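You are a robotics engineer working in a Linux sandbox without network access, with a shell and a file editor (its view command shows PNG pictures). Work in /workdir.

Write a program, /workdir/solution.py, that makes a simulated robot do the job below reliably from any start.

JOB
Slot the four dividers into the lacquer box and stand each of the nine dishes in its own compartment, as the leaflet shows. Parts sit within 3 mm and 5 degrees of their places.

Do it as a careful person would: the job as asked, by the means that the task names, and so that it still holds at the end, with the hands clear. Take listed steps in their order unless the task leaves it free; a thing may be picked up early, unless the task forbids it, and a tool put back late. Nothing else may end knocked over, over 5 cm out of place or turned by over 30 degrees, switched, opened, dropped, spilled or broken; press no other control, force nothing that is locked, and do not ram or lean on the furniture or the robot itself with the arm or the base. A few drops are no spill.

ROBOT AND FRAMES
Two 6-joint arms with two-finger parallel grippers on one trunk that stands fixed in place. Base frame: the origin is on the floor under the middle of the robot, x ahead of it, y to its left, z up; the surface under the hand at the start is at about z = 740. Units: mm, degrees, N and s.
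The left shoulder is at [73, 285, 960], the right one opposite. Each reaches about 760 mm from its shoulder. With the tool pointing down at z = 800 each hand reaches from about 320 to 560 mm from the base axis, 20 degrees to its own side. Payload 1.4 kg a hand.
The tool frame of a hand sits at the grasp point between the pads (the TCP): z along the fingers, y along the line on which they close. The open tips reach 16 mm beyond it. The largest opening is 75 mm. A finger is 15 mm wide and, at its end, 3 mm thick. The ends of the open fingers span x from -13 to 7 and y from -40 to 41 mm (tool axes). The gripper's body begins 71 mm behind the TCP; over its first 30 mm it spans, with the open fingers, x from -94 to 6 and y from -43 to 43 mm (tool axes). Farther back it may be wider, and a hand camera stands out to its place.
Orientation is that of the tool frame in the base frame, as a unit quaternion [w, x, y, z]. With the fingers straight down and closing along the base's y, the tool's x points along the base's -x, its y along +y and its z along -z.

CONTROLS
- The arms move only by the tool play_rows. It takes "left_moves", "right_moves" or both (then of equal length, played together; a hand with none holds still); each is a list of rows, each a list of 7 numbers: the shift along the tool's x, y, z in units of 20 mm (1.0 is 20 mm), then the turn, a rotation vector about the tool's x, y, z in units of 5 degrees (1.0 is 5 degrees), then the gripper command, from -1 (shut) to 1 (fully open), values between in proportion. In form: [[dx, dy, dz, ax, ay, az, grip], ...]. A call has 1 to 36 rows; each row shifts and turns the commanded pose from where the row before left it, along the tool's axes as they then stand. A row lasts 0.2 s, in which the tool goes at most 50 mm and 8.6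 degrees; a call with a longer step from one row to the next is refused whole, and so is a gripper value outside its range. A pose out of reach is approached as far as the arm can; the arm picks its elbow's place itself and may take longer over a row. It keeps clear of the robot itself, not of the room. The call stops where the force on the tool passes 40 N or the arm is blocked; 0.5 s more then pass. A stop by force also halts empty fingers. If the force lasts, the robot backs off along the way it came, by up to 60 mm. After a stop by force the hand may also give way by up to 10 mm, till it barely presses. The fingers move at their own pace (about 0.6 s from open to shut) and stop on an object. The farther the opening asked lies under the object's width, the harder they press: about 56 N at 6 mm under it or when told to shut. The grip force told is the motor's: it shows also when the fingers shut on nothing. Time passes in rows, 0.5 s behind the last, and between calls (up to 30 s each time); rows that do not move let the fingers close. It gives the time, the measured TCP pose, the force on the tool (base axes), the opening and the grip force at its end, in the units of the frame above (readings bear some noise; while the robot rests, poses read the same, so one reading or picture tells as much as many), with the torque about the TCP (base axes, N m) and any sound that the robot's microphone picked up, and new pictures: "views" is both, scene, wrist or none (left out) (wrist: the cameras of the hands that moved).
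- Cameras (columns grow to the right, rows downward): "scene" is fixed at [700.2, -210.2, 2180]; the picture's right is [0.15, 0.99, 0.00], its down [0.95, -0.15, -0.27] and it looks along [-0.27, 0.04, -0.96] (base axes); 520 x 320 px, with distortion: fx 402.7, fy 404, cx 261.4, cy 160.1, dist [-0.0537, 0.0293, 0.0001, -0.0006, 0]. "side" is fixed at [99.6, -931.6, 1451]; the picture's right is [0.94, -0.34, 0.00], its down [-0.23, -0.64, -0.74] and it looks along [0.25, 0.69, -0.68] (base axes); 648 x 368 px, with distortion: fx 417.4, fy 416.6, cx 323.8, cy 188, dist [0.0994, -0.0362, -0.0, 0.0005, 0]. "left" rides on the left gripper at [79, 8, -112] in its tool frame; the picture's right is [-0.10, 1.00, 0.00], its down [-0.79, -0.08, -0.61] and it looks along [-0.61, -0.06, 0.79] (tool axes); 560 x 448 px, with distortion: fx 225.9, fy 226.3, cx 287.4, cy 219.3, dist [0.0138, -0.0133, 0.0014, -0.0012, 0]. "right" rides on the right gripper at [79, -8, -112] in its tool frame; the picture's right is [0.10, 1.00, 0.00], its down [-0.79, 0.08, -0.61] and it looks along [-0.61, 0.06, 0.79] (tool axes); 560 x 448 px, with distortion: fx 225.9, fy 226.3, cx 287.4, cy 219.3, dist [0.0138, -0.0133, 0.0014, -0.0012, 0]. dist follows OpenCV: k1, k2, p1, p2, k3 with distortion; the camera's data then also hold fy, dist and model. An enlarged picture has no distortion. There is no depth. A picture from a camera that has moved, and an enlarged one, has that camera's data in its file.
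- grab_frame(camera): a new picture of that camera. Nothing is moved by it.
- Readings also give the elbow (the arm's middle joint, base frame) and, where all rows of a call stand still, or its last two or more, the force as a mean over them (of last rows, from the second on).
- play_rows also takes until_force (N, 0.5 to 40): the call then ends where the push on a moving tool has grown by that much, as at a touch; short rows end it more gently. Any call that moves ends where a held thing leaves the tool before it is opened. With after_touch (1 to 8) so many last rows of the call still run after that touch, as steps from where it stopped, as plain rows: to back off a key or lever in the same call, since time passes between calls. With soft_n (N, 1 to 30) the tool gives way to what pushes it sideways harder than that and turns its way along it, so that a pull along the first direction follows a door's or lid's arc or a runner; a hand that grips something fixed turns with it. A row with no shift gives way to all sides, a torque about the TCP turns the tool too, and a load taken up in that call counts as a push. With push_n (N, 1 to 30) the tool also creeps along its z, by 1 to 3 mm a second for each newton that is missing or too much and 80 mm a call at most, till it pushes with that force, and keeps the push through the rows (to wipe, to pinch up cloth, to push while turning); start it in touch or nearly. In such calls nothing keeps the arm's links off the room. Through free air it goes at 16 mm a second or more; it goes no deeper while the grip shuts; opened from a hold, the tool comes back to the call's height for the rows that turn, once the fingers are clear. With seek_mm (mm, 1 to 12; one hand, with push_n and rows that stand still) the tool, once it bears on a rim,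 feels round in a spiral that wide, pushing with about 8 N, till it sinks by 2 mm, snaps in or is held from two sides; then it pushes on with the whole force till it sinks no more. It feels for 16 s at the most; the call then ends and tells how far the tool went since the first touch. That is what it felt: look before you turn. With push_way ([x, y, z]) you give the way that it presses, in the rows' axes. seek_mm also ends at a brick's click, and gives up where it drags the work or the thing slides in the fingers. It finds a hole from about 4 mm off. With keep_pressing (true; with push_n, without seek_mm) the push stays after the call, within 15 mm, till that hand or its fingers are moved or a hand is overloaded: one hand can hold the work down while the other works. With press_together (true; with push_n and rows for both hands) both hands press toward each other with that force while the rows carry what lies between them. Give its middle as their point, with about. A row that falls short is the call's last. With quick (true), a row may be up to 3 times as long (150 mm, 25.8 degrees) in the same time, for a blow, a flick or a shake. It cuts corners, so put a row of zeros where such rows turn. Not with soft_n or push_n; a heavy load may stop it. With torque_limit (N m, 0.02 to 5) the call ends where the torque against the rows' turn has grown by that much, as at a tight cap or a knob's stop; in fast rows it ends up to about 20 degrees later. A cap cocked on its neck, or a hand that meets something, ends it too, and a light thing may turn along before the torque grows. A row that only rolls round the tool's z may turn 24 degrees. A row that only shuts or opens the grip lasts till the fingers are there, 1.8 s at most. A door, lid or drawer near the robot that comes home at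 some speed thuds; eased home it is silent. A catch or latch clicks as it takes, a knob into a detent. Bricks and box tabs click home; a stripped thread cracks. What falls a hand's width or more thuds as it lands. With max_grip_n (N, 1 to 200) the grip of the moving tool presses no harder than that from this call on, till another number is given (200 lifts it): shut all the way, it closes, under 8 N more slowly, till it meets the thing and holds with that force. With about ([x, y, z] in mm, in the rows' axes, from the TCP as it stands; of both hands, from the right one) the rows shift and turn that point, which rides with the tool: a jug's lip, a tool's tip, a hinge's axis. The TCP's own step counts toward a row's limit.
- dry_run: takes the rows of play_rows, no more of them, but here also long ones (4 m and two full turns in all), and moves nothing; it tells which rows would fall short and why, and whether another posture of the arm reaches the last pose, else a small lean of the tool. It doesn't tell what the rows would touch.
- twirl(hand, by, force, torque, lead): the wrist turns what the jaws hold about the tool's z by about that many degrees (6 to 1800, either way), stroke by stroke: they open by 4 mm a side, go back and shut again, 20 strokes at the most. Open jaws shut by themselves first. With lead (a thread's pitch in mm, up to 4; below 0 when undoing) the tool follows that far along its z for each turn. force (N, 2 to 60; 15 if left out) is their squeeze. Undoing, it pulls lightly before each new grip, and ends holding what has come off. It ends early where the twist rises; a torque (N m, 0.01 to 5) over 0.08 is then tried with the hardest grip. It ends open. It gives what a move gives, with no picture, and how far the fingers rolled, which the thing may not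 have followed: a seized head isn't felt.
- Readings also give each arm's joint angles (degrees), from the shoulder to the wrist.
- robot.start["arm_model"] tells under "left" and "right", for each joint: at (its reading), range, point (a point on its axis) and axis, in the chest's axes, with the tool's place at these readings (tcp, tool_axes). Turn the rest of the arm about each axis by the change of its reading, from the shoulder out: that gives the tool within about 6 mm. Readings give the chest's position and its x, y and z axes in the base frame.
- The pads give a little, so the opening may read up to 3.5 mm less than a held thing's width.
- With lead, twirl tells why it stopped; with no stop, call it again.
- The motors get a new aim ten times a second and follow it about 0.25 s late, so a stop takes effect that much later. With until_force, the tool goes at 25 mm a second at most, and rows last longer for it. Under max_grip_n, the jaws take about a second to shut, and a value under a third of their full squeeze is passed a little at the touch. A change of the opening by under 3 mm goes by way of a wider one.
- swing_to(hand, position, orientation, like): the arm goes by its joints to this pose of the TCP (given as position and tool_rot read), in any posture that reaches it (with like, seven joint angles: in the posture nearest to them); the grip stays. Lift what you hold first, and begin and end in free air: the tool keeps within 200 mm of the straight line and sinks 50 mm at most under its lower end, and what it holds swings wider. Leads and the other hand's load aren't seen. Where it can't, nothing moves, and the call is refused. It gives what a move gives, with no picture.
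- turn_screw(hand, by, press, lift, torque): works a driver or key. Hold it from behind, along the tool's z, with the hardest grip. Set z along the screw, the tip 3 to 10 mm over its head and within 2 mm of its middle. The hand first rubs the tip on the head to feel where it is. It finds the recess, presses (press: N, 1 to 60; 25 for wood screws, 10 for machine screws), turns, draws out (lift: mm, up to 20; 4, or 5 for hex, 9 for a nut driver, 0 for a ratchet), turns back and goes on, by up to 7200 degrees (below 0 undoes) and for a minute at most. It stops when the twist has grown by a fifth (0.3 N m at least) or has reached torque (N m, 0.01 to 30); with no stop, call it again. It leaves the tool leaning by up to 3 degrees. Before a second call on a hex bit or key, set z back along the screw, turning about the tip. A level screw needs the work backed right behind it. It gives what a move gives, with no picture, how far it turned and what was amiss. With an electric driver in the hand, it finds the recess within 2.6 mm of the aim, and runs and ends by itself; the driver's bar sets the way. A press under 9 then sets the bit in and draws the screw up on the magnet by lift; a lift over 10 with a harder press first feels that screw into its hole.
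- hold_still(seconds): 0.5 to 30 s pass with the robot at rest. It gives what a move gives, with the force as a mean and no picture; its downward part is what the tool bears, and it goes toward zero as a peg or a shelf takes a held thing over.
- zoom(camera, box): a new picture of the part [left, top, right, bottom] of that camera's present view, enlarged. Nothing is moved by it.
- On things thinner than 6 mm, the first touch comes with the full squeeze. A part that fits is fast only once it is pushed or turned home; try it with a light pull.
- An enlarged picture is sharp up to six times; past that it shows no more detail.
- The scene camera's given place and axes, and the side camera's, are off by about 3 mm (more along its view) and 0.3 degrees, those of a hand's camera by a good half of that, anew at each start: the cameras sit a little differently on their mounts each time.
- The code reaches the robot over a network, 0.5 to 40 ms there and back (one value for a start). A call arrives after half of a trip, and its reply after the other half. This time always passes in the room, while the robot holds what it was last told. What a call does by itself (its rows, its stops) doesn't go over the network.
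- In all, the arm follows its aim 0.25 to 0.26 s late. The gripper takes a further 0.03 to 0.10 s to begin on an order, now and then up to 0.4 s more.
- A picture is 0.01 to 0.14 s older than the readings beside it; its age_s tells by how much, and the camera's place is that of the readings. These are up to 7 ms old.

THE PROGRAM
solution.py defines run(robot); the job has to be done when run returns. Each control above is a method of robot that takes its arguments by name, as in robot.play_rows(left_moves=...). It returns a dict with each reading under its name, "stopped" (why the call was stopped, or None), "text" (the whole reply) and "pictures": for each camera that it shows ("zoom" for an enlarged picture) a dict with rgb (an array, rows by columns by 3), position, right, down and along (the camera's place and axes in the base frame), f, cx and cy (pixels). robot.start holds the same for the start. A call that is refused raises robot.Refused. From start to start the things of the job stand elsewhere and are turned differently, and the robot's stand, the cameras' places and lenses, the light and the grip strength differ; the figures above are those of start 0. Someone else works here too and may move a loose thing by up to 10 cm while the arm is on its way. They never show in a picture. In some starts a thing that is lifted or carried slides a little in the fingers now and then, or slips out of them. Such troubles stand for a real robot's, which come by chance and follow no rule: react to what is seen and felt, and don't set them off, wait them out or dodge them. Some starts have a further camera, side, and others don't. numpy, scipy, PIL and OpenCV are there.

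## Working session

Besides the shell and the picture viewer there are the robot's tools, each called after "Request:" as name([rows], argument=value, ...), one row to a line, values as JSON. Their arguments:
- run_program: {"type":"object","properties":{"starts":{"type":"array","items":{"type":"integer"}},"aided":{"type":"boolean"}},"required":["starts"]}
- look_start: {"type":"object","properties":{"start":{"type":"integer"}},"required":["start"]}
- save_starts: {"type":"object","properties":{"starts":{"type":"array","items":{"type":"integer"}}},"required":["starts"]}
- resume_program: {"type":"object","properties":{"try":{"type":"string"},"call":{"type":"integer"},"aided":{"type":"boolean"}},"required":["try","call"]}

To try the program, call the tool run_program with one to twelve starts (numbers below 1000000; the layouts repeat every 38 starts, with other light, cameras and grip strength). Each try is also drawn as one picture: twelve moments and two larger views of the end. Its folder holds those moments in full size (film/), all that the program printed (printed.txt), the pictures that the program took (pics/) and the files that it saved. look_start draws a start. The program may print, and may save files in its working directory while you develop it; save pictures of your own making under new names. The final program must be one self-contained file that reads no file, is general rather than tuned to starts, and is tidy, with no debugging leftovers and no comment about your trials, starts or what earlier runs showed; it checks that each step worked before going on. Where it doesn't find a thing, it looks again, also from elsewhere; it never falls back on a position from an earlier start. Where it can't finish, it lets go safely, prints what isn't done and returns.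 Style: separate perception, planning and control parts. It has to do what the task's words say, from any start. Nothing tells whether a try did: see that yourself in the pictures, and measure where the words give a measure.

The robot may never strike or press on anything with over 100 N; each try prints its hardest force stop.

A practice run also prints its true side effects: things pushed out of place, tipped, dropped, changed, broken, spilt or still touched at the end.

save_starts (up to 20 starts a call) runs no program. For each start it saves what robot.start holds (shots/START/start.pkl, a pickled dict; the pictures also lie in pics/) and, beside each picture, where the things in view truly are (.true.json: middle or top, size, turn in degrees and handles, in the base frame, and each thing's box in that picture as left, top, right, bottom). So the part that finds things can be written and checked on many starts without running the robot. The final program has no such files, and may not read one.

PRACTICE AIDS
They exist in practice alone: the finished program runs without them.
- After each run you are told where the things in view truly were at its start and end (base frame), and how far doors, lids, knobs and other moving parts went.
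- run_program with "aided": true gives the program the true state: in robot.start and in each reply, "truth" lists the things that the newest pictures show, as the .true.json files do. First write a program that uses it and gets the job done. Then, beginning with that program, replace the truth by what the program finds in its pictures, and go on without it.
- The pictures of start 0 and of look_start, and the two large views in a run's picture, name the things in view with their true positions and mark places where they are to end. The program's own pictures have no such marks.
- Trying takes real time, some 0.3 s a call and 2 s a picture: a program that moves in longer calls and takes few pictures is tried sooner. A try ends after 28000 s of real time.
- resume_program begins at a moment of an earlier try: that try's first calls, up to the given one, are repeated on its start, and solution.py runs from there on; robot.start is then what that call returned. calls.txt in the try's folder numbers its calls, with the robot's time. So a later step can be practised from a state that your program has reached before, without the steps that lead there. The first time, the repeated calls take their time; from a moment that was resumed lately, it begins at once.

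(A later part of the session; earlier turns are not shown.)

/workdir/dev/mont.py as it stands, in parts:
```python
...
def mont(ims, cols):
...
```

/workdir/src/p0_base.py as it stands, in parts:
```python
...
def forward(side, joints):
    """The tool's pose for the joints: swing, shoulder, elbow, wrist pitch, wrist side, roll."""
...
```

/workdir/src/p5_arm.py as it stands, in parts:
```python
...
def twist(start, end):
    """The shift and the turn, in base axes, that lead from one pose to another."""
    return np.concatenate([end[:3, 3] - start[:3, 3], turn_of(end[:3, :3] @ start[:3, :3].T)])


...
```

```bash
cd /workdir && cat src/p1_edges.py src/p2_shapes.py
```

```text
# ======================================================================================================
# Perception: pictures, and shapes fitted to their edges
# ======================================================================================================

class View:
    """A picture with its camera. The pose is the given one until a better one is put in its place."""

    def __init__(self, picture):
        self.rgb = picture["rgb"].astype(np.float32)
        self.smooth = cv2.GaussianBlur(self.rgb, (0, 0), 0.7)
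        self.size = np.array(self.rgb.shape[1::-1])
        left, _, right = np.linalg.svd(np.column_stack([picture["right"], picture["down"], picture["along"]]))
        self.pose = pose(picture["position"], left @ right)
        self.focal = np.array([picture["f"], picture.get("fy", picture["f"])])
        self.centre = np.array([picture["cx"], picture["cy"]])
        self.distortion = np.asarray(picture.get("dist", np.zeros(5)), float)
        self.hidden = np.zeros(self.rgb.shape[:2], np.uint8)

    def project(self, points):
        local = (np.asarray(points, float) - self.pose[:3, 3]) @ self.pose[:3, :3]
        x, y = np.moveaxis(local[..., :2] / np.maximum(local[..., 2:], 0.5), -1, 0)
        k1, k2, p1, p2, k3 = self.distortion
        r2 = x * x + y * y
        gain = 1 + r2 * (k1 + r2 * (k2 + r2 * k3))
        bent = np.stack([x * gain + 2 * p1 * x * y + p2 * (r2 + 2 * x * x),
                         y * gain + 2 * p2 * x * y + p1 * (r2 + 2 * y * y)], -1)
        return np.where((r2 < 3)[..., None], bent, np.stack([x, y], -1)) * self.focal + self.centre

    def on_plane(self, pixels, height):
        """Where the rays through these pixels meet a level plane."""
        flat = (np.asarray(pixels, float).reshape(-1, 1, 2) - self.centre) / self.focal
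        flat = cv2.undistortPoints(flat, np.eye(3), self.distortion).reshape(-1, 2)
        rays = np.column_stack([flat, np.ones(len(flat))]) @ self.pose[:3, :3].T
        return self.pose[:3, 3] + rays * ((height - self.pose[2, 3]) / rays[:, 2:])

    def shows(self, pixels, hidden=None):
        inside = ((pixels >= 2) & (pixels <= self.size - 3)).all(-1)
        column, row = np.moveaxis(np.clip(np.rint(pixels), 0, self.size - 1).astype(int), -1, 0)
        return inside & ((self.hidden if hidden is None else hidden)[row, column] == 0)

    def colours(self, pixels, image=None):
        return cv2.remap(self.smooth if image is None else image, pixels.astype(np.float32), None,
                         cv2.INTER_LINEAR, borderMode=cv2.BORDER_REPLICATE)

    def pixels_per_mm(self, point):
        return self.focal[0] / max((point - self.pose[:3, 3]) @ self.pose[:3, 2], 60.0)

    def covered(self, solids, margin=3):
        """The hidden part of the picture, with these convex solids added to it."""
        mask = self.hidden.copy()
        for corners in solids:
            ahead = corners[(corners - self.pose[:3, 3]) @ self.pose[:3, 2] > 8]
            if len(ahead) > 2:
                outline = cv2.convexHull(np.rint(self.project(ahead)).astype(np.int32))
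                cv2.fillConvexPoly(mask, outline, 1)
                cv2.polylines(mask, [outline], True, 1, 2 * margin)
        return mask


# An edge sample is four vectors: its place, the edge's direction, the side toward which the colour measure
# grows, and that measure as weights on red, green and blue. ANY_CHANGE takes every change of colour.
REDNESS, BLUENESS, WOODINESS = np.array([1.0, -1.0, 0.0]), np.array([-0.6, 0.0, 1.0]), np.array([0.7, 0.0, -0.7])
LIGHTNESS, GLOW, ANY_CHANGE = np.array([0.0, 1.0, 0.0]), np.array([1.0, 0.0, 0.0]), np.zeros(3)


def edge_samples(places, along, toward, measure):
    return np.stack(np.broadcast_arrays(np.asarray(places, float), along, toward, measure), 1)


def edge_line(start, end, toward, measure, spacing=3.0):
    start, end = np.array(start, float), np.array(end, float)
    count = max(2, int(round(np.linalg.norm(end - start) / spacing)) + 1)
    return edge_samples(np.linspace(start, end, count), unit(end - start), toward, measure)


def moved_edges(frame, edges):
    result = edges.copy()
    result[:, :3] = edges[:, :3] @ frame[:3, :3].T
    result[:, 0] += frame[:3, 3]
    return result


@dataclass
class Fit:
    pose: np.ndarray
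    share: float        # of the edge samples in view, the part that lies on an edge of the picture
    count: int          # edge samples in view

    def holds(self, share, count=20):
        return self.share >= share and self.count >= count


def edge_candidates(view, pixels, normals, measures, reach, hidden, keep=5):
    """Offsets along each normal at which the picture has an edge of the right kind, and a weight for each."""
    steps = np.arange(-np.ceil(reach) - 1.5, np.ceil(reach) + 1.6, 0.5)
    across = pixels[:, None] + steps[:, None] * normals[:, None]
    beside = normals[:, None, ::-1] * [1, -1]
    profile = sum(view.colours(across + k * beside) for k in (-1, 0, 1)) / 3
    slope = profile[:, 4:] - profile[:, :-4]
    strength = np.where(measures.any(1)[:, None], np.einsum("nsc,nc->ns", slope, measures),
                        0.7 * np.linalg.norm(slope, axis=2))
    before, here, after = strength[:, :-2], strength[:, 1:-1], strength[:, 2:]
    peaks = np.where((here >= before) & (here > after) & view.shows(across[:, 3:-3], hidden), here, 0)
    offsets = steps[3:-3] + 0.25 * (before - after) / np.minimum(before - 2 * here + after, -1e-6) * (peaks > 0)
    best = np.argsort(-peaks, axis=1)[:, :keep]
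    peaks = np.maximum(np.take_along_axis(peaks, best, 1) - 3, 0)
    return np.take_along_axis(offsets, best, 1), peaks / (peaks + 8)


def anneal(starts, jacobian, offsets, weights, so_far, widths):
    """Pull each start onto the candidates by soft assignment; give the best step and each sample's support.

    Steps are in units of the guess's uncertainty, so the prior on the whole step is a unit normal.
    """
    steps = starts
    trust = min(1.0, 80 / len(jacobian))
    pairs = (jacobian[:, :, None] * jacobian[:, None]).reshape(len(jacobian), -1)
    for width in widths:
        near = weights * np.exp(-0.5 * ((offsets - (steps @ jacobian.T)[..., None]) / width) ** 2)
        near *= trust / width ** 2 / (near.sum(-1, keepdims=True) + 0.15)
        normal = (near.sum(-1) @ pairs).reshape(-1, 6, 6) + np.eye(6)
        steps = np.linalg.solve(normal, ((near * offsets).sum(-1) @ jacobian - so_far)[..., None])[..., 0]
    support = (weights * np.exp(-0.5 * ((offsets - (steps @ jacobian.T)[..., None]) / (1.5 * widths[-1])) ** 2)).max(-1)
    best = np.argmax(2 * trust * support.sum(1) - 0.5 * ((steps + so_far) ** 2).sum(1))
    return steps[best], support[best]


def fit_shape(view, outline, guess, doubt, pivot=None, hidden=None):
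    """Move a shape from its guessed pose onto the picture's edges.

    outline(eye) gives the shape's edge samples as seen from eye, both in the shape's frame. doubt tells how far
    the guess may be off, as a shift and a turn along the axes of pivot (the shape's own frame by default).
    """
    pivot = guess if pivot is None else pivot
    doubt, rest = np.asarray(doubt, float), inv(pivot) @ guess
    scatter = np.random.default_rng(0).normal(size=(48, 6)) * np.linspace(0, 1.6, 48)[:, None] ** 0.5
    state, result = np.zeros(6), Fit(guess, 0.0, 0)

    def placed(amounts):
        return pivot @ nudge(amounts * doubt) @ rest

    for spread in (1.0, 0.2, 0.0):
        frame = placed(state)
        edges = outline(apply(inv(frame), view.pose[:3, 3]))
        edges = edges[view.shows(view.project(apply(frame, edges[:, 0])), hidden)]
        if len(edges) < 6:
            return Fit(guess, 0.0, len(edges))
        places, along, toward, measures = edges.transpose(1, 0, 2)
        pixels = view.project(apply(frame, places))
        normals = unit(view.project(apply(frame, places + 0.1 * along)) - pixels)[:, ::-1] * [1, -1]
        normals *= np.sign(((view.project(apply(frame, places + 0.1 * toward)) - pixels) * normals).sum(1))[:, None]
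        jacobian = np.stack([((view.project(apply(placed(state + 0.01 * axis), places)) - pixels) * normals).sum(1)
                             for axis in np.eye(6)], 1) / 0.01
        unsure = spread * np.percentile(np.linalg.norm(jacobian, axis=1), 90)
        offsets, weights = edge_candidates(view, pixels, normals, measures, min(3 + 3 * unsure, 70), hidden)
        widths = np.geomspace(1 + 0.6 * unsure, 0.6 + 0.06 * unsure, 8 if spread else 4)
        step, support = anneal(scatter[:48 if spread else 1] * spread, jacobian, offsets, weights, state, widths)
        state = state + step
        result = Fit(placed(state), float(np.mean(support > 0.2)), len(edges))
    return result


def box_outline(eye, filled=()):
    """The rim and the slots, and the top edges of the dividers that are in; filled lists (kind, pose)."""
    edges = []
    pieces = ((-113, -SLOT_AT - 7), (-SLOT_AT + 7, SLOT_AT - 7), (SLOT_AT + 7, 113))
    for quarter in range(4):
        wall = level_pose((0, 0, 0), 90 * quarter)
        lines = [edge_line((BOX_OUTER, -119, BOX_TOP), (BOX_OUTER, 119, BOX_TOP), X, LIGHTNESS, 4)
                 ] if eye @ wall[:3, 0] < BOX_OUTER else []
        lines += [edge_line((BOX_INNER, a, BOX_TOP), (BOX_INNER, b, BOX_TOP), -X, REDNESS, 4) for a, b in pieces]
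        for slot in (-SLOT_AT, SLOT_AT):
            mouth = apply(wall, (BOX_LINER, slot, 0))
            free = all(abs(apply(inv(frame), mouth)[1]) > 5 for _, frame in filled)
            if free and BOX_LINER - eye @ wall[:3, 0] > 0.2 * eye[2]:
                lines += [edge_line((BOX_LINER, slot + side * SLOT_HALF, 10), (BOX_LINER, slot + side * SLOT_HALF, 25),
                                    side * Y, GLOW) for side in (-1, 1)]
        edges.append(moved_edges(wall, np.concatenate(lines)))
    for kind, frame in filled:
        across = apply(inv(frame), eye)[1]
        for side in (-1, 1):
            if kind == "plain" or side * across < BAR_SIDE:
                toward, measure = (-side * Y, LIGHTNESS) if kind == "plain" else (side * Y, REDNESS)
                edges += [moved_edges(frame, edge_line((a, side * BAR_SIDE, BAR_TOP), (b, side * BAR_SIDE, BAR_TOP),
                                                       toward, measure, 4)) for a, b in pieces]
    return np.concatenate(edges)


def cuboid(low, high):
    return np.array([[x, y, z] for x in (low[0], high[0]) for y in (low[1], high[1]) for z in (low[2], high[2])], float)


def finger_sections(opening, side):
    """The corners of each section of one finger, in the tool's frame."""
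    return np.array([[(x, side * (opening / 2 + y), z) for x in (back, FINGER_FRONT) for y in (0, thickness)]
                     for z, back, thickness in FINGER])


def gripper_solids(tool, opening):
    solids = [cuboid((-95, -45, -100), (8, 45, -55))]
    for side in (-1, 1):
        sections = finger_sections(opening, side)
        solids += [np.concatenate(pair) for pair in zip(sections, sections[1:])]
    return [apply(tool, solid) for solid in solids]


def finger_outline(opening):
    """The fingers' silhouette as the hand's own camera sees it, in the tool's frame."""
    inner = [(-9, 0.56, 13), (-16, 0.61, 6), (-24.3, 1.17, -2), (-33.5, 2.13, -10), (-45, 3.32, -20)]
    outer = [(FINGER_FRONT, y, z) for y, z in
             ((2.8, 13), (4.13, 6), (5.61, -2), (6.9, -10), (10.52, -20), (14.81, -30), (18.9, -40))]
    chains = [(np.array(chain) + Y * opening / 2) * (1, side, 1) for side in (-1, 1) for chain in (inner, outer)]
    return np.concatenate([edge_samples(np.linspace(a, b, 5, endpoint=False), unit(b - a), Y, ANY_CHANGE)
                           for chain in chains for a, b in zip(chain, chain[1:])])
```

```bash
cd /workdir && cat src/p5_arm.py dev/exp.py dev/lib.py dev/util.py dev/mont.py
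```

```text
# ======================================================================================================
# Control: one arm
# ======================================================================================================

class Trouble(Exception):
    """A step did not work out."""


def twist(start, end):
    """The shift and the turn, in base axes, that lead from one pose to another."""
    return np.concatenate([end[:3, 3] - start[:3, 3], turn_of(end[:3, :3] @ start[:3, :3].T)])


def joint_jacobian(place, joints):
    here = place(joints)
    return np.stack([twist(here, place(joints + 0.01 * axis)) for axis in np.eye(6)], 1) / 0.01


class ArmModel:
    """Where the tool truly is at given joint readings: joint offsets, and small shifts of root and tool."""

    DOUBT = np.array([2.0] * 6 + [10.0] * 3 + [1.5] * 3 + [0.3] * 3)
    NOISE = np.array([1.0] * 3 + [0.25] * 3)

    def __init__(self, side):
        self.side, self.errors, self.sightings = side, np.zeros(len(self.DOUBT)), []

    def tool(self, joints, errors=None):
        errors = self.errors if errors is None else errors
        return pose(errors[6:9]) @ forward(self.side, joints + errors[:6]) @ nudge(errors[9:])

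    def joints(self, tool):
        return inverse(self.side, pose(-self.errors[6:9]) @ tool @ inv(nudge(self.errors[9:]))) - self.errors[:6]

    def learn(self, joints, tool):
        def misfit(errors):
            return np.concatenate([twist(self.tool(at, errors), seen) / self.NOISE for at, seen in self.sightings]
                                  + [errors / self.DOUBT])

        self.sightings.append((joints, tool))
        self.errors = least_squares(misfit, self.errors, loss="soft_l1", f_scale=2.0, max_nfev=8).x


class Arm:
    """Moves one arm by its joints, leaning on each by its friction, and takes its hand's pictures."""

    FRICTION = np.array([0.33, 0.72, 0.45, 0.42, 0.45, 0.55])    # how far a moving joint trails its command
    ROUGHNESS = np.array([1.0, 2.0, 4.0, 0.7, 0.7, 0.3])         # how much a small step of each is shunned

    def __init__(self, robot, side):
        self.robot, self.side, self.model = robot, side, ArmModel(side)
        self.opening, self.mount = FULL_OPENING, None
        self.droop, self.leaning = np.array([0, -0.05, -0.2, 0, 0, 0]), np.zeros(6)
        self._read(robot.start)
        self.aim, self.command = self.joints, forward(side, self.joints)

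    def _read(self, reply):
        """Keep a reply's readings. The joints are sharpened with the pose that is read beside them."""
        sign = -1 if self.side == "left" else 1
        told = np.delete(reply[f"{self.side}_joint angles"], 2)
        joints = (told - [0, 0, 0, 0, 90, 0]) * [sign, 1, 1, 1, -sign, -sign]
        rotation = Rotation.from_quat(np.roll(reply[f"{self.side}_tool_rot"], -1)).as_matrix()
        weights = 0.04 / np.array([0.2] * 3 + [0.08] * 3)
        jacobian = joint_jacobian(lambda at: forward(self.side, at), joints) * weights[:, None]
        misfit = twist(forward(self.side, joints), pose(reply[f"{self.side}_position"], rotation)) * weights
        self.joints = joints + np.linalg.solve(jacobian.T @ jacobian + np.eye(6), jacobian.T @ misfit)
        self.width, self.force = reply[f"{self.side}_gripper_width"], np.array(reply[f"{self.side}_wrist_force"])

    @property
    def tool(self):
        return self.model.tool(self.joints)

    def swing(self, joints):
        """Go through free air to a posture. This also fixes the commanded pose, from which all rows count."""
        goal = forward(self.side, joints)
        self._read(self.robot.swing_to(hand=self.side, position=goal[:3, 3].tolist(),
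                                       orientation=np.roll(Rotation.from_matrix(goal[:3, :3]).as_quat(), 1).tolist()))
        self.aim, self.command, self.leaning = np.array(joints, float), goal, np.zeros(6)

    def _rows_to(self, joints):
        goal = forward(self.side, np.clip(joints, JOINT_MIN + [1, 1, 4, 0.3, 1, 0.3], JOINT_MAX - 0.3))
        step = inv(self.command) @ goal
        count = int(max(np.linalg.norm(step[:3, 3]) / 48, np.linalg.norm(turn_of(step)) / 8.2)) + 1
        spin, grip = turn_of(step) / count, float(np.clip(2 * self.opening / FULL_OPENING - 1, -1, 1))
        self.command = goal
        return [(turn(-spin * k) @ step[:3, 3] / count / 20).tolist() + (spin / 5).tolist() + [grip]
                for k in range(count)]

    def _play(self, rows, **options):
        for first in range(0, len(rows), 36):
            reply = self.robot.play_rows(**{f"{self.side}_moves": rows[first:first + 36]}, **options)
            self._read(reply)
            short = [text for name, text in reply.items() if name.startswith(f"{self.side} hand out of reach")]
            if reply["stopped"] or short:
                self.aim, self.command, self.leaning = self.joints, forward(self.side, self.joints), np.zeros(6)
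                raise Trouble(f"the {self.side} arm was stopped: {reply['stopped'] or short[0]}")

    def follow(self, path, relax=1.0):
        """Pass through postures, one a row, then wait and take the lean off the joints so that they stay."""
        rows = []
        for joints in path:
            self.leaning = np.clip(self.leaning + (joints - self.aim) / 0.08, -1, 1)
            self.aim = joints
            rows += self._rows_to(joints + self.droop + self.leaning * self.FRICTION)
        for share in (1.0, 1.0, 1.0 - relax):
            self.leaning = self.leaning * share
            rows += self._rows_to(self.aim + self.droop + self.leaning * self.FRICTION)
        self._play(rows)

    def grip(self, opening, force=200.0):
        self.opening = opening
        still = self.aim + self.droop
        self._play(self._rows_to(still) + self._rows_to(still) + self._rows_to(still), max_grip_n=force)

    def look(self):
        """A picture from the hand's camera, placed by the arm's model, with the gripper blanked out."""
        view = View(self.robot.grab_frame(camera=self.side)["pictures"][self.side])
        if self.mount is not None:
            view.pose = self.tool @ self.mount
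            view.hidden = view.covered(gripper_solids(self.tool, self.width))
        return view


import pickle
np.set_printoptions(precision=2,suppress=True,linewidth=180)
def hp(p,yaw=0,lean=0): return pose(p,turn(Z*yaw)@turn(-Y*lean)@TOOL_DOWN)
def run(robot):
    b=[t for t in robot.start['truth'] if t['name']=='lacquer box'][0]; B=level_pose(b['centre'][:2]+[740],wrap(b['yaw'],90)); c=B[:3,3]
    arms=[Arm(robot,s) for s in('left','right')]; log=[]; rng=np.random.default_rng(1)
    park={'left':np.array([95,-25,125,80,0,0.]),'right':np.array([-100,-10,115,75,0,0.])}
    def jgo(A,q,**k):
        n=int(np.abs(q-A.aim).max()/4)+2; t=np.linspace(0,1,n+3)[1:]; t=t*t*(3-2*t)
        A.follow([A.aim+(q-A.aim)*u for u in t],**k)
    for A in arms: A.swing(A.joints+[0,-2,0,0,0,0]); jgo(A,park[A.side])
    for A,sg in zip(arms,(-1,1)):
        first=True
        for (x,y,z,yaw,lean) in [(-20,0,170,20,10),(20,0,150,80,10),(30,0,130,-20,15),(0,0,100,35,0),(20,30,100,90,0),(0,0,80,0,0),(70,70,80,40,40),(70,-70,90,30,20),(-20,70,90,40,0),(60,0,80,30,0),(60,0,80,30,5),(60,0,80,30,10),(60,0,80,30,15),(60,0,80,30,20),(110,80,90,40,35),(110,80,90,40,40),(110,80,90,40,45),(110,80,90,40,50),(-55,-20,70,0,0)]:
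            q=A.model.joints(hp(c+[x,sg*y,z],sg*yaw,lean))
            if not(np.all(q<JOINT_MAX-2) and q[2]>20): continue
            jgo(A,q); v=A.look()
            if first:
                f=fit_shape(v,lambda e:finger_outline(75),A.tool,[2,2,2,.2,.2,.2],v.pose); A.mount=inv(f.pose)@v.pose; print('mount',A.mount[:3,3],f.share); v=A.look()
            f=fit_shape(v,box_outline,B,[8,8,8,3,3,3] if first else [4,4,4,1.2,1.2,1.2],A.tool); first=False
            T=B@inv(f.pose)@A.tool; print(A.side,(x,y,z,yaw,lean),round(q[2]),'err',q-A.joints,'model',twist(A.tool,T),round(f.share,2))
            log.append(('cal',A.side,q,A.joints,T,f.share))
            if f.share>.7 and q[2]>32: A.model.learn(A.joints,T)
        print(A.model.errors)
        q0=A.joints.copy()
        for relax in (1,0):
            for i in range(14):
                q=q0+rng.normal(size=6)*[.25,.3,.4,.4,.5,.6]; A.aim=A.joints; qb=A.joints
                A.follow([(q+A.aim)/2,q],relax=relax)
                v=A.look(); f=fit_shape(v,box_outline,B,[2,2,2,.6,.6,.6],A.tool); T=B@inv(f.pose)@A.tool
                log.append(('fine',A.side,relax,qb,q,A.joints,A.model.joints(T),f.share))
        if A.side=='right':
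            for name,T0,d in [('a',hp([300,-150,775]),-X),('b',hp([300,-150,840]),-X),('c',hp([300,-250,760],90),-X),('c2',hp([300,-250,800],90),-X),('d',hp([100,-80,1000],60),-Z),('e',hp([300,-350,760],-90),-X),('f',hp([300,-268,760],0,-25),-X),('g',hp([130,-620,760],-90),Y)]:
                out=None
                for k in range(0,200,3):
                    D=inv(A.command)@T0; D2=T0[:3,:3].T@d*k
                    r=robot.dry_run(right_moves=[[*(D[:3,3]/20),*(turn_of(D)/5),1],[*(D2/20),0,0,0,1]])
                    if 'would fall' in r['text']: print(name,T0[:3,3]+d*k,inverse('right',pose(d*k)@T0),r['text'][:150]); break
        jgo(A,A.model.joints(hp([330,-sg*250,930]))); jgo(A,park[A.side])
    pickle.dump(log,open('log.pkl','wb'))
    print(' '*3000)
import glob,sys,pickle,json,time
sys.path.insert(0,'/workdir/dev')
from mont import mont
import util
for _f in sorted(glob.glob('/workdir/src/p*.py')): exec(compile(open(_f).read(),_f,'exec'))
np.set_printoptions(precision=2,suppress=True,linewidth=180)
def rpose(r,s):
    q=r[s+'_tool_rot']; return pose(r[s+'_position'],Rotation.from_quat(list(q[1:])+[q[0]]).as_matrix())
def draw(view,sets,mask=None,scale=1):
    im=np.ascontiguousarray(view.rgb[...,::-1].astype(np.uint8))
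    if mask is not None: im[cv2.morphologyEx(mask,cv2.MORPH_GRADIENT,np.ones((2,2)))>0]=(255,0,255)
    im=cv2.resize(im,None,fx=scale,fy=scale,interpolation=cv2.INTER_CUBIC)
    for (fn,T),col in zip(sets,[(0,255,0),(255,255,0),(0,255,255),(255,0,0)]*9):
        p=view.project(apply(T,fn(apply(inv(T),view.pose[:3,3]))[:,0])); p=p[view.shows(p)]
        for u in (p+.5)*scale-.5: cv2.circle(im,tuple(np.round(u*8).astype(int)),4,col,-1,cv2.LINE_AA,3)
    return im
import json,pickle,glob,numpy as np
def truth(s):
    T={}
    out=[]
    for c in ['scene','side','left','right']:
        try: t=json.load(open(f'/workdir/shots/{s}/pics/000_{c}.true.json'))['things']
        except FileNotFoundError: continue
        for x in t:
            k=(x['name'],tuple(x['centre']))
            if k not in T: T[k]=1; out.append(x)
    return out
def start(s): return pickle.load(open(f'/workdir/shots/{s}/start.pkl','rb'))
import cv2, numpy as np, sys
def mont(ims, cols):
    h=max(i.shape[0] for i in ims); w=max(i.shape[1] for i in ims)
    rows=(len(ims)+cols-1)//cols
    o=np.zeros((rows*h,cols*w,3),np.uint8)
    for k,i in enumerate(ims):
        if i.ndim==2: i=cv2.cvtColor(i,cv2.COLOR_GRAY2BGR)
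        o[k//cols*h:k//cols*h+i.shape[0],k%cols*w:k%cols*w+i.shape[1]]=i
    return o
```

```bash
cd /workdir && cat runs/009_start3/printed.txt | cut -c1-260 | head -90
```

```text
mount [  77.42    8.59 -112.25] 0.98
left (-20, 0, 170, 20, 10) 61 err [ 0.11  0.25 -0.24  0.43 -0.02 -0.31] model [-2.57 -6.12 -1.06 -2.04 -1.97 -0.92] 0.96
left (20, 0, 150, 80, 10) 41 err [ 0.02 -0.23  0.99 -0.77  0.07  0.23] model [-0.49 -0.53 -0.69  0.03  0.22 -0.05] 0.89
left (30, 0, 130, -20, 15) 49 err [-0.1  -0.04  0.26 -0.03 -0.04  0.  ] model [-0.85 -0.08  0.42 -0.02  0.29  0.06] 0.97
left (0, 0, 100, 35, 0) 29 err [-0.19 -0.28  1.01 -0.8   0.01  0.26] model [-0.52  1.4  -0.88 -0.09 -0.11  0.21] 0.81
left (0, 0, 80, 0, 0) 45 err [ 0.08 -0.19  0.59 -0.25  0.06 -0.14] model [ 0.41  1.55  0.12 -0.21 -0.23  0.24] 0.9
left (70, 70, 80, 40, 40) 78 err [-0.13 -0.28  0.52 -0.55 -0.09 -0.02] model [-0.02  4.4  -0.    0.29 -0.03 -0.6 ] 0.84
left (70, -70, 90, 30, 20) 74 err [-0.01 -0.02  0.04 -0.21  0.05  0.21] model [-0.01 -0.58  2.42 -0.06 -0.15 -0.18] 0.94
left (60, 0, 80, 30, 10) 25 err [-0.09  0.31 -0.17 -0.15  0.06 -0.  ] model [-1.85  4.   -1.29 -0.12 -0.12  0.11] 0.89
left (60, 0, 80, 30, 15) 48 err [-0.09 -0.28 -0.1  -0.32 -0.03 -0.07] model [ 0.45  1.74 -0.1  -0.15 -0.03 -0.06] 0.87
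left (60, 0, 80, 30, 20) 61 err [-0.2  -0.43  0.38 -0.2   0.07 -0.02] model [ 0.38  0.83  0.01 -0.05 -0.09 -0.11] 0.85
left (110, 80, 90, 40, 35) 45 err [-0.34  0.2   0.15 -0.03  0.2   0.26] model [-1.57  0.02 -0.42  0.72 -0.39  0.27] 0.77
left (110, 80, 90, 40, 40) 59 err [-0.25 -0.27  0.31 -0.18  0.3   0.02] model [-0.85  0.01 -0.48  0.73 -0.32  0.34] 0.73
left (110, 80, 90, 40, 45) 69 err [-0.23 -0.36  0.14 -0.15  0.11 -0.2 ] model [-0.74 -0.5  -0.34  0.71 -0.09  0.29] 0.83
left (110, 80, 90, 40, 50) 77 err [-0.17 -0.38 -0.1  -0.    0.23 -0.19] model [-0.39 -0.34  0.11  0.15 -0.01 -0.18] 0.88
left (-55, -20, 70, 0, 0) 76 err [-0.21  0.1   0.17 -0.32  0.01  0.08] model [ 1.04  0.73  0.45  0.14 -0.3   0.29] 0.83
[  0.48   0.44  -0.37  -2.67  -0.32  -1.37 -14.11  -0.97  -1.15  -0.53  -0.45  -2.02   0.2   -0.09   0.04]
mount [  75.64   -6.35 -111.68] 0.95
right (-20, 0, 170, 20, 10) 61 err [0.05 0.17 0.03 0.05 0.17 0.23] model [ 1.06 -5.39 -2.3  -0.15  1.43 -1.38] 0.99
right (20, 0, 150, 80, 10) 48 err [ 0.17  0.07  0.35 -0.35 -0.08 -0.13] model [-0.81  1.48 -0.61 -0.25  0.31  0.24] 0.93
right (30, 0, 130, -20, 15) 55 err [-0.06 -0.07  0.06  0.14  0.04  0.02] model [-0.06  0.83  0.    0.01  0.11 -0.04] 0.95
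right (0, 0, 100, 35, 0) 41 err [ 0.06 -0.43  1.31 -0.57  0.03 -0.26] model [ 0.57 -0.65  0.12 -0.08 -0.06 -0.17] 1.0
right (0, 0, 80, 0, 0) 51 err [ 0.08 -0.24  0.56 -0.57 -0.11 -0.03] model [ 0.28  1.29  0.26 -0.05 -0.21  0.1 ] 0.97
right (70, 70, 80, 40, 40) 82 err [ 0.25 -0.22  0.13 -0.17 -0.04 -0.06] model [ 0.41 -1.48 -0.63 -0.4  -0.19  0.1 ] 0.92
right (70, -70, 90, 30, 20) 79 err [ 0.   -0.19  0.42 -0.12 -0.08 -0.14] model [-0.34  1.39  0.48  0.09 -0.32  0.26] 0.99
right (60, 0, 80, 30, 10) 40 err [ 0.06  0.02  0.91 -0.64  0.02 -0.14] model [ 0.4  -1.53 -0.06 -0.01  0.02 -0.19] 0.93
right (60, 0, 80, 30, 15) 55 err [ 0.03 -0.67  0.61 -0.21 -0.04  0.11] model [ 0.12 -0.61 -0.41 -0.06 -0.03 -0.02] 0.86
right (60, 0, 80, 30, 20) 67 err [ 0.03 -0.64  0.11 -0.06 -0.09  0.09] model [ 0.32 -0.81 -0.34 -0.01 -0.03  0.02] 0.84
right (110, 80, 90, 40, 35) 53 err [ 0.12 -0.21  1.33 -0.89 -0.07  0.03] model [-0.26 -0.98 -0.73 -0.11  0.18  0.14] 0.88
right (110, 80, 90, 40, 40) 65 err [ 0.03 -0.5   0.18  0.07  0.09  0.1 ] model [-0.28 -0.48 -0.65 -0.47 -0.15 -0.31] 0.88
right (110, 80, 90, 40, 45) 74 err [ 0.03 -0.51  0.33 -0.31  0.04  0.14] model [-0.42  0.35 -0.33 -0.28 -0.08 -0.15] 0.9
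right (110, 80, 90, 40, 50) 82 err [ 0.02 -0.36  0.24 -0.18  0.08  0.09] model [-0.37  0.89 -0.09 -0.11  0.06  0.03] 0.98
right (-55, -20, 70, 0, 0) 80 err [ 0.02 -0.28  0.44 -0.01  0.17  0.08] model [ 1.1   0.36  0.59 -0.13 -0.31 -0.16] 0.97
[-0.99  0.51 -0.22  1.21  0.46 -0.38  0.4   2.91 -1.22 -0.17  0.25 -1.44 -0.22 -0.1   0.  ]
a [ 165. -150.  775.] [ 45.19   9.67 148.42  21.91  -0.   -45.19] right hand would fall short: row 2 (row 2: the arm would meet the robot's body; short by 4.0 mm and 0.0 degrees; no clear posture reaches the last pos
b [ 165. -150.  840.] [ 45.19  -3.53 141.87  41.66  -0.   -45.19] right hand would fall short: row 2 (row 2: the arm would meet the robot's body; short by 4.0 mm and 0.0 degrees; no clear posture reaches the last pos
c [ 222. -250.  760.] [ 30.12   9.57 154.9   15.53  -0.    59.88] right hand would fall short: row 2 (row 2: the arm would meet the robot's body; short by 5.0 mm and 0.0 degrees; no clear posture reaches the last pos
c2 [ 222. -250.  800.] [ 30.12  -1.23 151.7   29.53  -0.    59.88] right hand would fall short: row 2 (row 2: the arm would meet the robot's body; short by 5.0 mm and 0.0 degrees; no clear posture reaches the last pos
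d [100. -80. 871.] [ 76.49   4.22 125.89  49.89  -0.   -16.49] right hand would fall short: row 2 (row 2: the arm would meet the robot's body; short by 7.0 mm and 0.0 degrees; no clear posture reaches the last pos
e [ 222. -350.  760.] [-30.12   9.57 154.9   15.53  -0.   -59.88] right hand would fall short: row 2 (row 2: the arm would meet the robot's body; short by 5.0 mm and 0.0 degrees; no clear posture reaches the last pos
f [ 153. -268.  760.] [  8.95  27.77 144.2   32.76   3.77  -8.12] right hand would fall short: row 2 (row 2: the arm would meet the robot's body; short by 5.0 mm and 0.0 degrees; no clear posture reaches the last pos
g [ 130. -620.  760.] [-79.11  37.95 107.52  34.53  -0.   -10.89] right hand would fall short: row 1, 2 (row 1: the arm would meet the robot's body; short by 257.0 mm and 36.0 degrees; another posture of the arm reac
                                                                                                                                                                                                                                                                    
```

```bash
cd /workdir && cat runs/009_start7/printed.txt | cut -c1-200 | head -48; cat > dev/t3.py <<'E'
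from lib import *
for r in ('009_start3','009_start7'):
    log=pickle.load(open(f'/workdir/runs/{r}/log.pkl','rb'))
    for side in('left','right'):
        for relax in(1,0):
            L=[e for e in log if e[0]=='fine' and e[1]==side and e[2]==relax]
            qb,q,qr,qv=[np.array([e[i] for e in L]) for i in (3,4,5,6)]
            d=q-qb; err=qr-q; hid=qv-qr
            tw=np.array([twist(forward(side,a),forward(side,b)) for a,b in zip(q,qr)])
            tw2=np.array([twist(forward(side,a),forward(side,b)) for a,b in zip(qr,qv)])
            print(r,side,relax,'err mean',err.mean(0),'sd',err.std(0),'signed',(err*np.sign(d)).mean(0))
            print('     tcp err sd',tw.std(0),' hidden sd',hid.std(0),'tcp',tw2.std(0))
E
cd dev && python3 t3.py
```

```text
mount [  78.99    7.22 -112.06] 0.99
left (-20, 0, 170, 20, 10) 62 err [-0.12 -0.26  0.37  0.39 -0.14 -0.07] model [-0.7   0.43 -0.92  0.1  -0.17  4.03] 0.97
left (20, 0, 150, 80, 10) 48 err [ 0.   -0.32  1.02 -0.5   0.14  0.13] model [ 0.3   0.24 -0.68  0.17  0.67  0.17] 0.91
left (30, 0, 130, -20, 15) 55 err [-0.09 -0.31  0.42 -0.29  0.02  0.03] model [ 1.1  -0.43 -0.19  0.03 -0.09  0.1 ] 0.99
left (0, 0, 100, 35, 0) 40 err [-0.03  0.11  0.61 -0.32  0.02  0.08] model [ 0.82 -0.62 -0.41 -0.07 -0.31  0.09] 0.83
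left (0, 0, 80, 0, 0) 51 err [-0.05  0.02 -0.29  0.7   0.34 -0.03] model [ 0.36  0.46 -0.27 -0.06 -0.15 -0.  ] 0.98
left (70, 70, 80, 40, 40) 81 err [-0.1  -0.07 -0.    0.21 -0.17  0.14] model [-0.55  0.72 -0.48  0.12  0.41 -0.39] 0.82
left (70, -70, 90, 30, 20) 78 err [-0.01 -0.05  0.02 -0.11  0.24  0.29] model [-0.19 -0.91  1.14  0.09 -0.09 -0.06] 0.92
left (60, 0, 80, 30, 10) 39 err [ 0.    0.58 -0.59  0.54 -0.16  0.17] model [ 0.43  1.23 -0.51 -0.11 -0.14 -0.  ] 0.84
left (60, 0, 80, 30, 15) 55 err [-0.   -0.42  0.28 -0.09  0.03  0.04] model [ 0.31  0.66 -0.49 -0.15 -0.06 -0.08] 0.84
left (60, 0, 80, 30, 20) 66 err [-0.14 -0.56 -0.    0.31  0.15  0.  ] model [-0.23  0.15 -0.18 -0.01 -0.2  -0.16] 0.87
left (110, 80, 90, 40, 35) 52 err [-0.14  0.09  0.09  0.3   0.36  0.05] model [-2.16 -1.47 -0.29  0.36 -0.19  0.12] 0.78
left (110, 80, 90, 40, 40) 64 err [-0.06 -0.8   0.28 -0.13  0.14  0.04] model [-1.32 -0.91 -0.41  0.62 -0.35  0.66] 0.74
left (110, 80, 90, 40, 45) 73 err [-0.11 -0.43  0.28  0.03  0.42 -0.05] model [-1.34 -1.56 -0.51  0.44 -0.12  0.35] 0.73
left (110, 80, 90, 40, 50) 81 err [-0.19 -0.6   0.43 -0.06  0.34  0.01] model [-1.27 -1.28 -0.52  0.    0.16 -0.21] 0.84
left (-55, -20, 70, 0, 0) 80 err [-0.22 -0.29  0.15  0.09  0.06  0.17] model [ 0.96 -0.33  0.48  0.03 -0.24  0.07] 0.84
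[ 0.08  0.4  -0.05  0.18  1.01  3.87 -0.47  0.04 -0.21 -0.22 -0.6  -1.65  0.18 -0.21 -0.04]
mount [  78.9    -7.27 -111.41] 0.99
right (-20, 0, 170, 20, 10) 60 err [ 0.1   0.65 -0.38  0.28 -0.    0.11] model [  1.86 -13.9   -6.53  -2.48   3.45  -4.79] 0.98
right (20, 0, 150, 80, 10) 51 err [-0.04  0.2   0.2   0.11  0.03 -0.36] model [-1.71  0.04  0.09 -0.32  0.56  0.02] 0.94
right (30, 0, 130, -20, 15) 57 err [ 0.05  0.37 -0.32  0.2  -0.21  0.13] model [0.53 2.46 0.74 0.39 0.   0.2 ] 0.97
right (0, 0, 100, 35, 0) 44 err [ 0.07  0.25  0.07 -0.25 -0.01 -0.12] model [ 1.12 -0.13  0.14 -0.07 -0.21 -0.05] 1.0
right (0, 0, 80, 0, 0) 54 err [ 0.04  0.01 -0.4  -0.04 -0.09 -0.04] model [ 2.17  0.04 -0.24 -0.08 -0.27 -0.11] 0.99
right (70, 70, 80, 40, 40) 83 err [-0.15  0.01 -0.2   0.15  0.26 -0.  ] model [ 0.21 -1.18 -1.12 -0.31  0.02  0.54] 0.8
right (70, -70, 90, 30, 20) 81 err [ 0.03  0.   -0.4   0.4  -0.14 -0.28] model [ 0.57  1.99  2.18  0.21 -0.03  0.29] 0.8
right (60, 0, 80, 30, 10) 44 err [ 0.04  1.18 -1.61  0.92  0.19  0.21] model [-0.22 -0.59  0.88  0.08  0.04  0.03] 1.0
right (60, 0, 80, 30, 15) 58 err [ 0.08  0.15 -1.03  0.66  0.03  0.22] model [ 0.16 -0.26 -0.26  0.06  0.14  0.13] 0.96
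right (60, 0, 80, 30, 20) 69 err [ 0.01 -0.03 -0.68  0.42  0.02  0.11] model [ 0.39 -0.57  0.01  0.05  0.13  0.14] 0.87
right (110, 80, 90, 40, 35) 55 err [-0.02  0.49 -0.63  0.33 -0.04 -0.34] model [-0.09  0.19 -0.87  0.01  0.21  0.4 ] 1.0
right (110, 80, 90, 40, 40) 67 err [ 0.04 -0.15 -0.52  0.36  0.12 -0.23] model [-1.14  0.86 -0.98 -0.42 -0.1   0.19] 0.82
right (110, 80, 90, 40, 45) 76 err [-0.   -0.1  -0.5   0.39  0.3  -0.22] model [-1.36  1.08 -0.61 -0.69 -0.11 -0.24] 0.84
right (110, 80, 90, 40, 50) 83 err [ 0.04 -0.3  -0.4   0.1  -0.07 -0.19] model [-1.75  2.06 -0.16 -0.72 -0.26 -0.38] 0.89
right (-55, -20, 70, 0, 0) 82 err [-0.24  0.29 -0.71  0.37 -0.36 -0.01] model [ 0.88 -1.31  0.21 -0.07 -0.16 -0.4 ] 1.0
[-0.41  0.68  0.22  3.78 -0.34 -4.13 13.63 -2.6  -2.49 -0.4   0.76 -1.61 -0.22 -0.02  0.04]
a [ 165. -150.  775.] [ 45.19   9.67 148.42  21.91  -0.   -45.19] right hand would fall short: row 2 (row 2: the arm would meet the robot's body; short by 6.0 mm and 0.0 degrees; no clear posture reac
b [ 165. -150.  840.] [ 45.19  -3.53 141.87  41.66  -0.   -45.19] right hand would fall short: row 2 (row 2: the arm would meet the robot's body; short by 6.0 mm and 0.0 degrees; no clear posture reac
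c [ 225. -250.  760.] [ 29.67  10.01 154.3   15.69  -0.    60.33] right hand would fall short: row 2 (row 2: the arm would meet the robot's body; short by 4.0 mm and 0.0 degrees; no clear posture reac
c2 [ 225. -250.  800.] [ 29.67  -0.65 151.14  29.51  -0.    60.33] right hand would fall short: row 2 (row 2: the arm would meet the robot's body; short by 4.0 mm and 0.0 degrees; no clear posture rea
d [100. -80. 874.] [ 76.49   3.91 125.47  50.62  -0.   -16.49] right hand would fall short: row 2 (row 2: the arm would meet the robot's body; short by 4.0 mm and 0.0 degrees; no clear posture reaches
e [ 225. -350.  760.] [-29.67  10.01 154.3   15.69  -0.   -60.33] right hand would fall short: row 2 (row 2: the arm would meet the robot's body; short by 5.0 mm and 0.0 degrees; no clear posture reac
f [ 153. -268.  760.] [  8.95  27.77 144.2   32.76   3.77  -8.12] right hand would fall short: row 2 (row 2: the arm would meet the robot's body; short by 5.0 mm and 0.0 degrees; no clear posture reac
g [ 130. -620.  760.] [-79.11  37.95 107.52  34.53  -0.   -10.89] right hand would fall short: row 1, 2 (row 1: the arm would meet the robot's body; short by 270.0 mm and 38.0 degrees; another posture
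                                                                                                                                                                                                        
009_start3 left 1 err mean [ 0.12  0.01 -0.14  0.07 -0.06 -0.06] sd [0.08 0.21 0.31 0.23 0.15 0.12] signed [-0.03 -0.09 -0.1   0.04 -0.12  0.08]
     tcp err sd [0.88 0.84 1.08 0.2  0.2  0.12]  hidden sd [0.08 0.04 0.06 0.07 0.05 0.03] tcp [0.41 0.49 0.16 0.06 0.04 0.09]
009_start3 left 0 err mean [ 0.03 -0.02 -0.1   0.12 -0.03 -0.09] sd [0.11 0.15 0.28 0.21 0.11 0.21] signed [ 0.08 -0.1  -0.06  0.05  0.02  0.15]
     tcp err sd [1.5  1.32 1.2  0.21 0.33 0.25]  hidden sd [0.15 0.05 0.08 0.08 0.09 0.06] tcp [0.87 0.78 0.2  0.08 0.07 0.19]
009_start3 right 1 err mean [-0.04  0.05 -0.16  0.05  0.01  0.08] sd [0.09 0.17 0.16 0.12 0.13 0.16] signed [-0.05 -0.1   0.02  0.   -0.05  0.14]
     tcp err sd [0.84 0.64 1.02 0.14 0.17 0.19]  hidden sd [0.06 0.05 0.08 0.07 0.05 0.04] tcp [0.42 0.3  0.14 0.06 0.04 0.07]
009_start3 right 0 err mean [-0.03 -0.03 -0.07  0.1  -0.05  0.02] sd [0.13 0.17 0.17 0.17 0.1  0.2 ] signed [ 0.05 -0.08  0.03  0.04  0.    0.15]
     tcp err sd [0.93 1.06 1.11 0.19 0.17 0.19]  hidden sd [0.14 0.08 0.11 0.11 0.11 0.05] tcp [0.83 0.92 0.37 0.12 0.07 0.14]
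009_start7 left 1 err mean [ 0.09  0.13 -0.15 -0.02 -0.04 -0.11] sd [0.12 0.23 0.12 0.2  0.1  0.12] signed [-0.02 -0.19 -0.09 -0.03 -0.    0.04]
     tcp err sd [0.65 1.   1.18 0.19 0.25 0.11]  hidden sd [0.08 0.06 0.09 0.11 0.03 0.03] tcp [0.35 0.44 0.1  0.07 0.06 0.07]
009_start7 left 0 err mean [ 0.07  0.3  -0.28 -0.09  0.04 -0.09] sd [0.15 0.22 0.34 0.28 0.18 0.17] signed [ 0.09 -0.2  -0.01  0.17  0.16  0.1 ]
     tcp err sd [1.92 1.46 1.28 0.23 0.38 0.23]  hidden sd [0.15 0.04 0.08 0.07 0.08 0.04] tcp [0.86 0.81 0.22 0.06 0.06 0.17]
009_start7 right 1 err mean [-0.1  -0.24  0.37 -0.28  0.03  0.16] sd [0.1  0.18 0.22 0.19 0.11 0.17] signed [-0.06 -0.22 -0.18 -0.02 -0.05  0.13]
     tcp err sd [0.94 0.72 1.37 0.11 0.17 0.19]  hidden sd [0.09 0.04 0.05 0.07 0.05 0.03] tcp [0.39 0.56 0.18 0.06 0.06 0.09]
009_start7 right 0 err mean [-0.08 -0.22  0.5  -0.27 -0.03  0.12] sd [0.13 0.17 0.35 0.19 0.12 0.25] signed [ 0.06 -0.2  -0.24  0.07  0.02  0.2 ]
     tcp err sd [1.66 1.44 1.65 0.26 0.28 0.25]  hidden sd [0.17 0.06 0.05 0.07 0.07 0.04] tcp [0.93 1.04 0.4  0.09 0.06 0.17]
```

```bash
cd /workdir; cat shots/3/pics/000_scene.true.json | head -c 3500; ls runs/006_start3 runs/007_start3 runs/009_start3/pics | head -30
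```

```text
{"time_s": 0.0, "things": [{"name": "lacquer box", "centre": [415.0, 1.0, 755.0], "size": [246.0, 246.0, 30.0], "yaw": -87.0, "tilt": 0, "foot_top_z": [740.0, 770.0], "box": [233, 111, 326, 200]}, {"name": "plain divider", "centre": [465.0, 310.0, 755.0], "size": [237.0, 5.0, 23.0], "yaw": 0.0, "tilt": 0, "foot_top_z": [744.0, 767.0], "box": [347, 109, 379, 168]}, {"name": "black divider", "centre": [465.0, 360.0, 755.0], "size": [237.0, 5.0, 23.0], "yaw": 0.0, "tilt": 0, "foot_top_z": [744.0, 767.0], "box": [359, 105, 392, 164]}, {"name": "plain divider", "centre": [465.0, 210.0, 755.0], "size": [237.0, 5.0, 23.0], "yaw": 0.0, "tilt": 0, "foot_top_z": [744.0, 767.0], "box": [323, 117, 354, 178]}, {"name": "black divider", "centre": [465.0, 260.0, 755.0], "size": [237.0, 5.0, 23.0], "yaw": 0.0, "tilt": 0, "foot_top_z": [744.0, 767.0], "box": [336, 113, 367, 173]}, {"name": "black bean dish", "centre": [563.0, -436.0, 760.0], "size": [51.0, 51.0, 40.0], "yaw": 100.0, "tilt": 0, "foot_top_z": [740.0, 780.0], "box": [161, 230, 179, 247]}, {"name": "egg roll dish", "centre": [732.0, -266.0, 760.0], "size": [51.0, 51.0, 40.0], "yaw": -129.0, "tilt": 0, "foot_top_z": [740.0, 780.0], "box": [228, 263, 245, 280]}, {"name": "kelp roll dish", "centre": [348.0, -274.0, 764.0], "size": [51.0, 51.0, 40.0], "yaw": -16.0, "tilt": 0, "foot_top_z": [744.0, 784.0], "box": [190, 154, 205, 170]}, {"name": "fish cake dish", "centre": [553.0, -290.0, 764.0], "size": [51.0, 51.0, 40.0], "yaw": -40.0, "tilt": 0, "foot_top_z": [744.0, 784.0], "box": [204, 211, 220, 228]}, {"name": "prawn dish", "centre": [348.0, -192.0, 764.0], "size": [51.0, 51.0, 40.0], "yaw": 58.0, "tilt": 0, "foot_top_z": [744.0, 784.0], "box": [213, 146, 227, 163]}, {"name": "chestnut dish", "centre": [476.0, -448.0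, 760.0], "size": [51.0, 51.0, 40.0], "yaw": 53.0, "tilt": 0, "foot_top_z": [740.0, 780.0], "box": [150, 206, 168, 223]}, {"name": "lotus root dish", "centre": [463.0, -248.0, 764.0], "size": [51.0, 51.0, 40.0], "yaw": -166.0, "tilt": 0, "foot_top_z": [744.0, 784.0], "box": [207, 182, 223, 198]}, {"name": "salmon roe dish", "centre": [595.0, -40.0, 760.0], "size": [51.0, 51.0, 40.0], "yaw": 117.0, "tilt": 0, "foot_top_z": [740.0, 780.0], "box": [279, 197, 294, 213]}, {"name": "carrot dish", "centre": [363.0, -480.0, 760.0], "size": [51.0, 51.0, 40.0], "yaw": 106.0, "tilt": 0, "foot_top_z": [740.0, 780.0], "box": [133, 179, 150, 195]}, {"name": "serving tray", "centre": [448.0, -274.0, 746.0], "size": [250.0, 320.0, 12.0], "yaw": -90.0, "tilt": 0, "foot_top_z": [740.0, 752.0], "box": [161, 139, 256, 247]}, {"name": "divider tray", "centre": [465.0, 285.0, 746.0], "size": [250.0, 320.0, 13.0], "yaw": -90.0, "tilt": 0, "foot_top_z": [740.0, 753.0], "box": [308, 94, 405, 193]}]}runs/006_start3:
calls.txt
film
film.png
log.pkl
pics
printed.txt
solution.py

runs/007_start3:
calls.txt
film
film.png
log.pkl
pics
printed.txt
solution.py

runs/009_start3/pics:
000_left.json
000_left.png
000_right.json
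000_right.png
000_scene.json
000_scene.png
000_side.json
000_side.png
011_left.json
011_left.png
012_left.json
```

```bash
cd /workdir && ls runs/003_start2/pics runs/004_start2 runs/005_start2/pics runs/006_start3/pics runs/007_start3/pics | grep -v json | tr '\n' ' '; cat runs/009_start3/calls.txt | head -20 | cut -c1-200
```

```text
runs/003_start2/pics: 000_left.png 000_right.png 000_scene.png 000_side.png 001_zoom.png 002_zoom.png 003_zoom.png 004_zoom.png 005_zoom.png 006_zoom.png 007_zoom.png 008_zoom.png  runs/004_start2: pics  runs/005_start2/pics: 000_left.png 000_right.png 000_scene.png 000_side.png 001_left.png 068_left.png 071_left.png  runs/006_start3/pics: 000_left.png 000_right.png 000_scene.png 000_side.png 002_scene.png 003_zoom.png 004_zoom.png 005_zoom.png 006_zoom.png 007_zoom.png 008_left.png 010_left.png 011_left.png 012_left.png 014_left.png 015_zoom.png 016_zoom.png 017_left.png 019_zoom.png 020_zoom.png 021_left.png 022_left.png 023_left.png 025_left.png 026_left.png 028_left.png 029_left.png 031_left.png 032_left.png 034_left.png 035_left.png 037_left.png 040_right.png 041_right.png 043_right.png 044_right.png 045_right.png 047_right.png 048_right.png 050_right.png 051_right.png 052_right.png 054_right.png 055_right.png 056_right.png 058_right.png  runs/007_start3/pics: 000_left.png 000_right.png 000_scene.png 000_side.png 120_left.png 121_zoom.png 122_zoom.png 123_zoom.png 124_zoom.png 127_right.png 128_left.png 129_zoom.png 130_right.png 132_left.png 133_zoom.png 134_right.png 136_left.png 137_zoom.png 1 0.8 s swing_to
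2 8.5 s play_rows
3 10.1 s play_rows
4 10.8 s swing_to
5 18.3 s play_rows
6 26.1 s play_rows
7 27.6 s play_rows
8 27.6 s grab_frame
9 27.7 s grab_frame
10 32.7 s play_rows
11 32.7 s grab_frame
12 39.5 s play_rows
13 39.5 s grab_frame
14 44.2 s play_rows
15 44.2 s grab_frame
16 47.8 s play_rows
17 47.8 s grab_frame
18 52.7 s play_rows
19 52.7 s grab_frame
20 56.0 s play_rows
```

View /workdir/start0/pics/000_side.png

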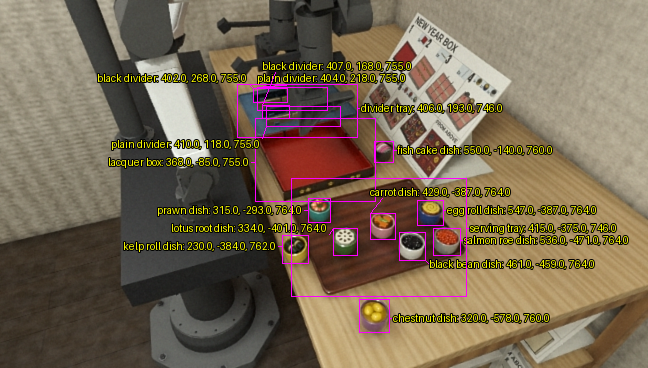

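```bash
cd /workdir && python3 - <<'E'
import sys; sys.path.insert(0,'dev')
from mont import mont
import cv2
fs=['006_start3/pics/008_left','006_start3/pics/012_left','006_start3/pics/017_left','006_start3/pics/026_left','007_start3/pics/128_left','007_start3/pics/136_left','006_start3/pics/041_right','006_start3/pics/047_right','006_start3/pics/055_right']
cv2.imwrite('dev/a.png',mont([cv2.imread(f'runs/{f}.png') for f in fs],3))
E
```

```text
(no output)
```

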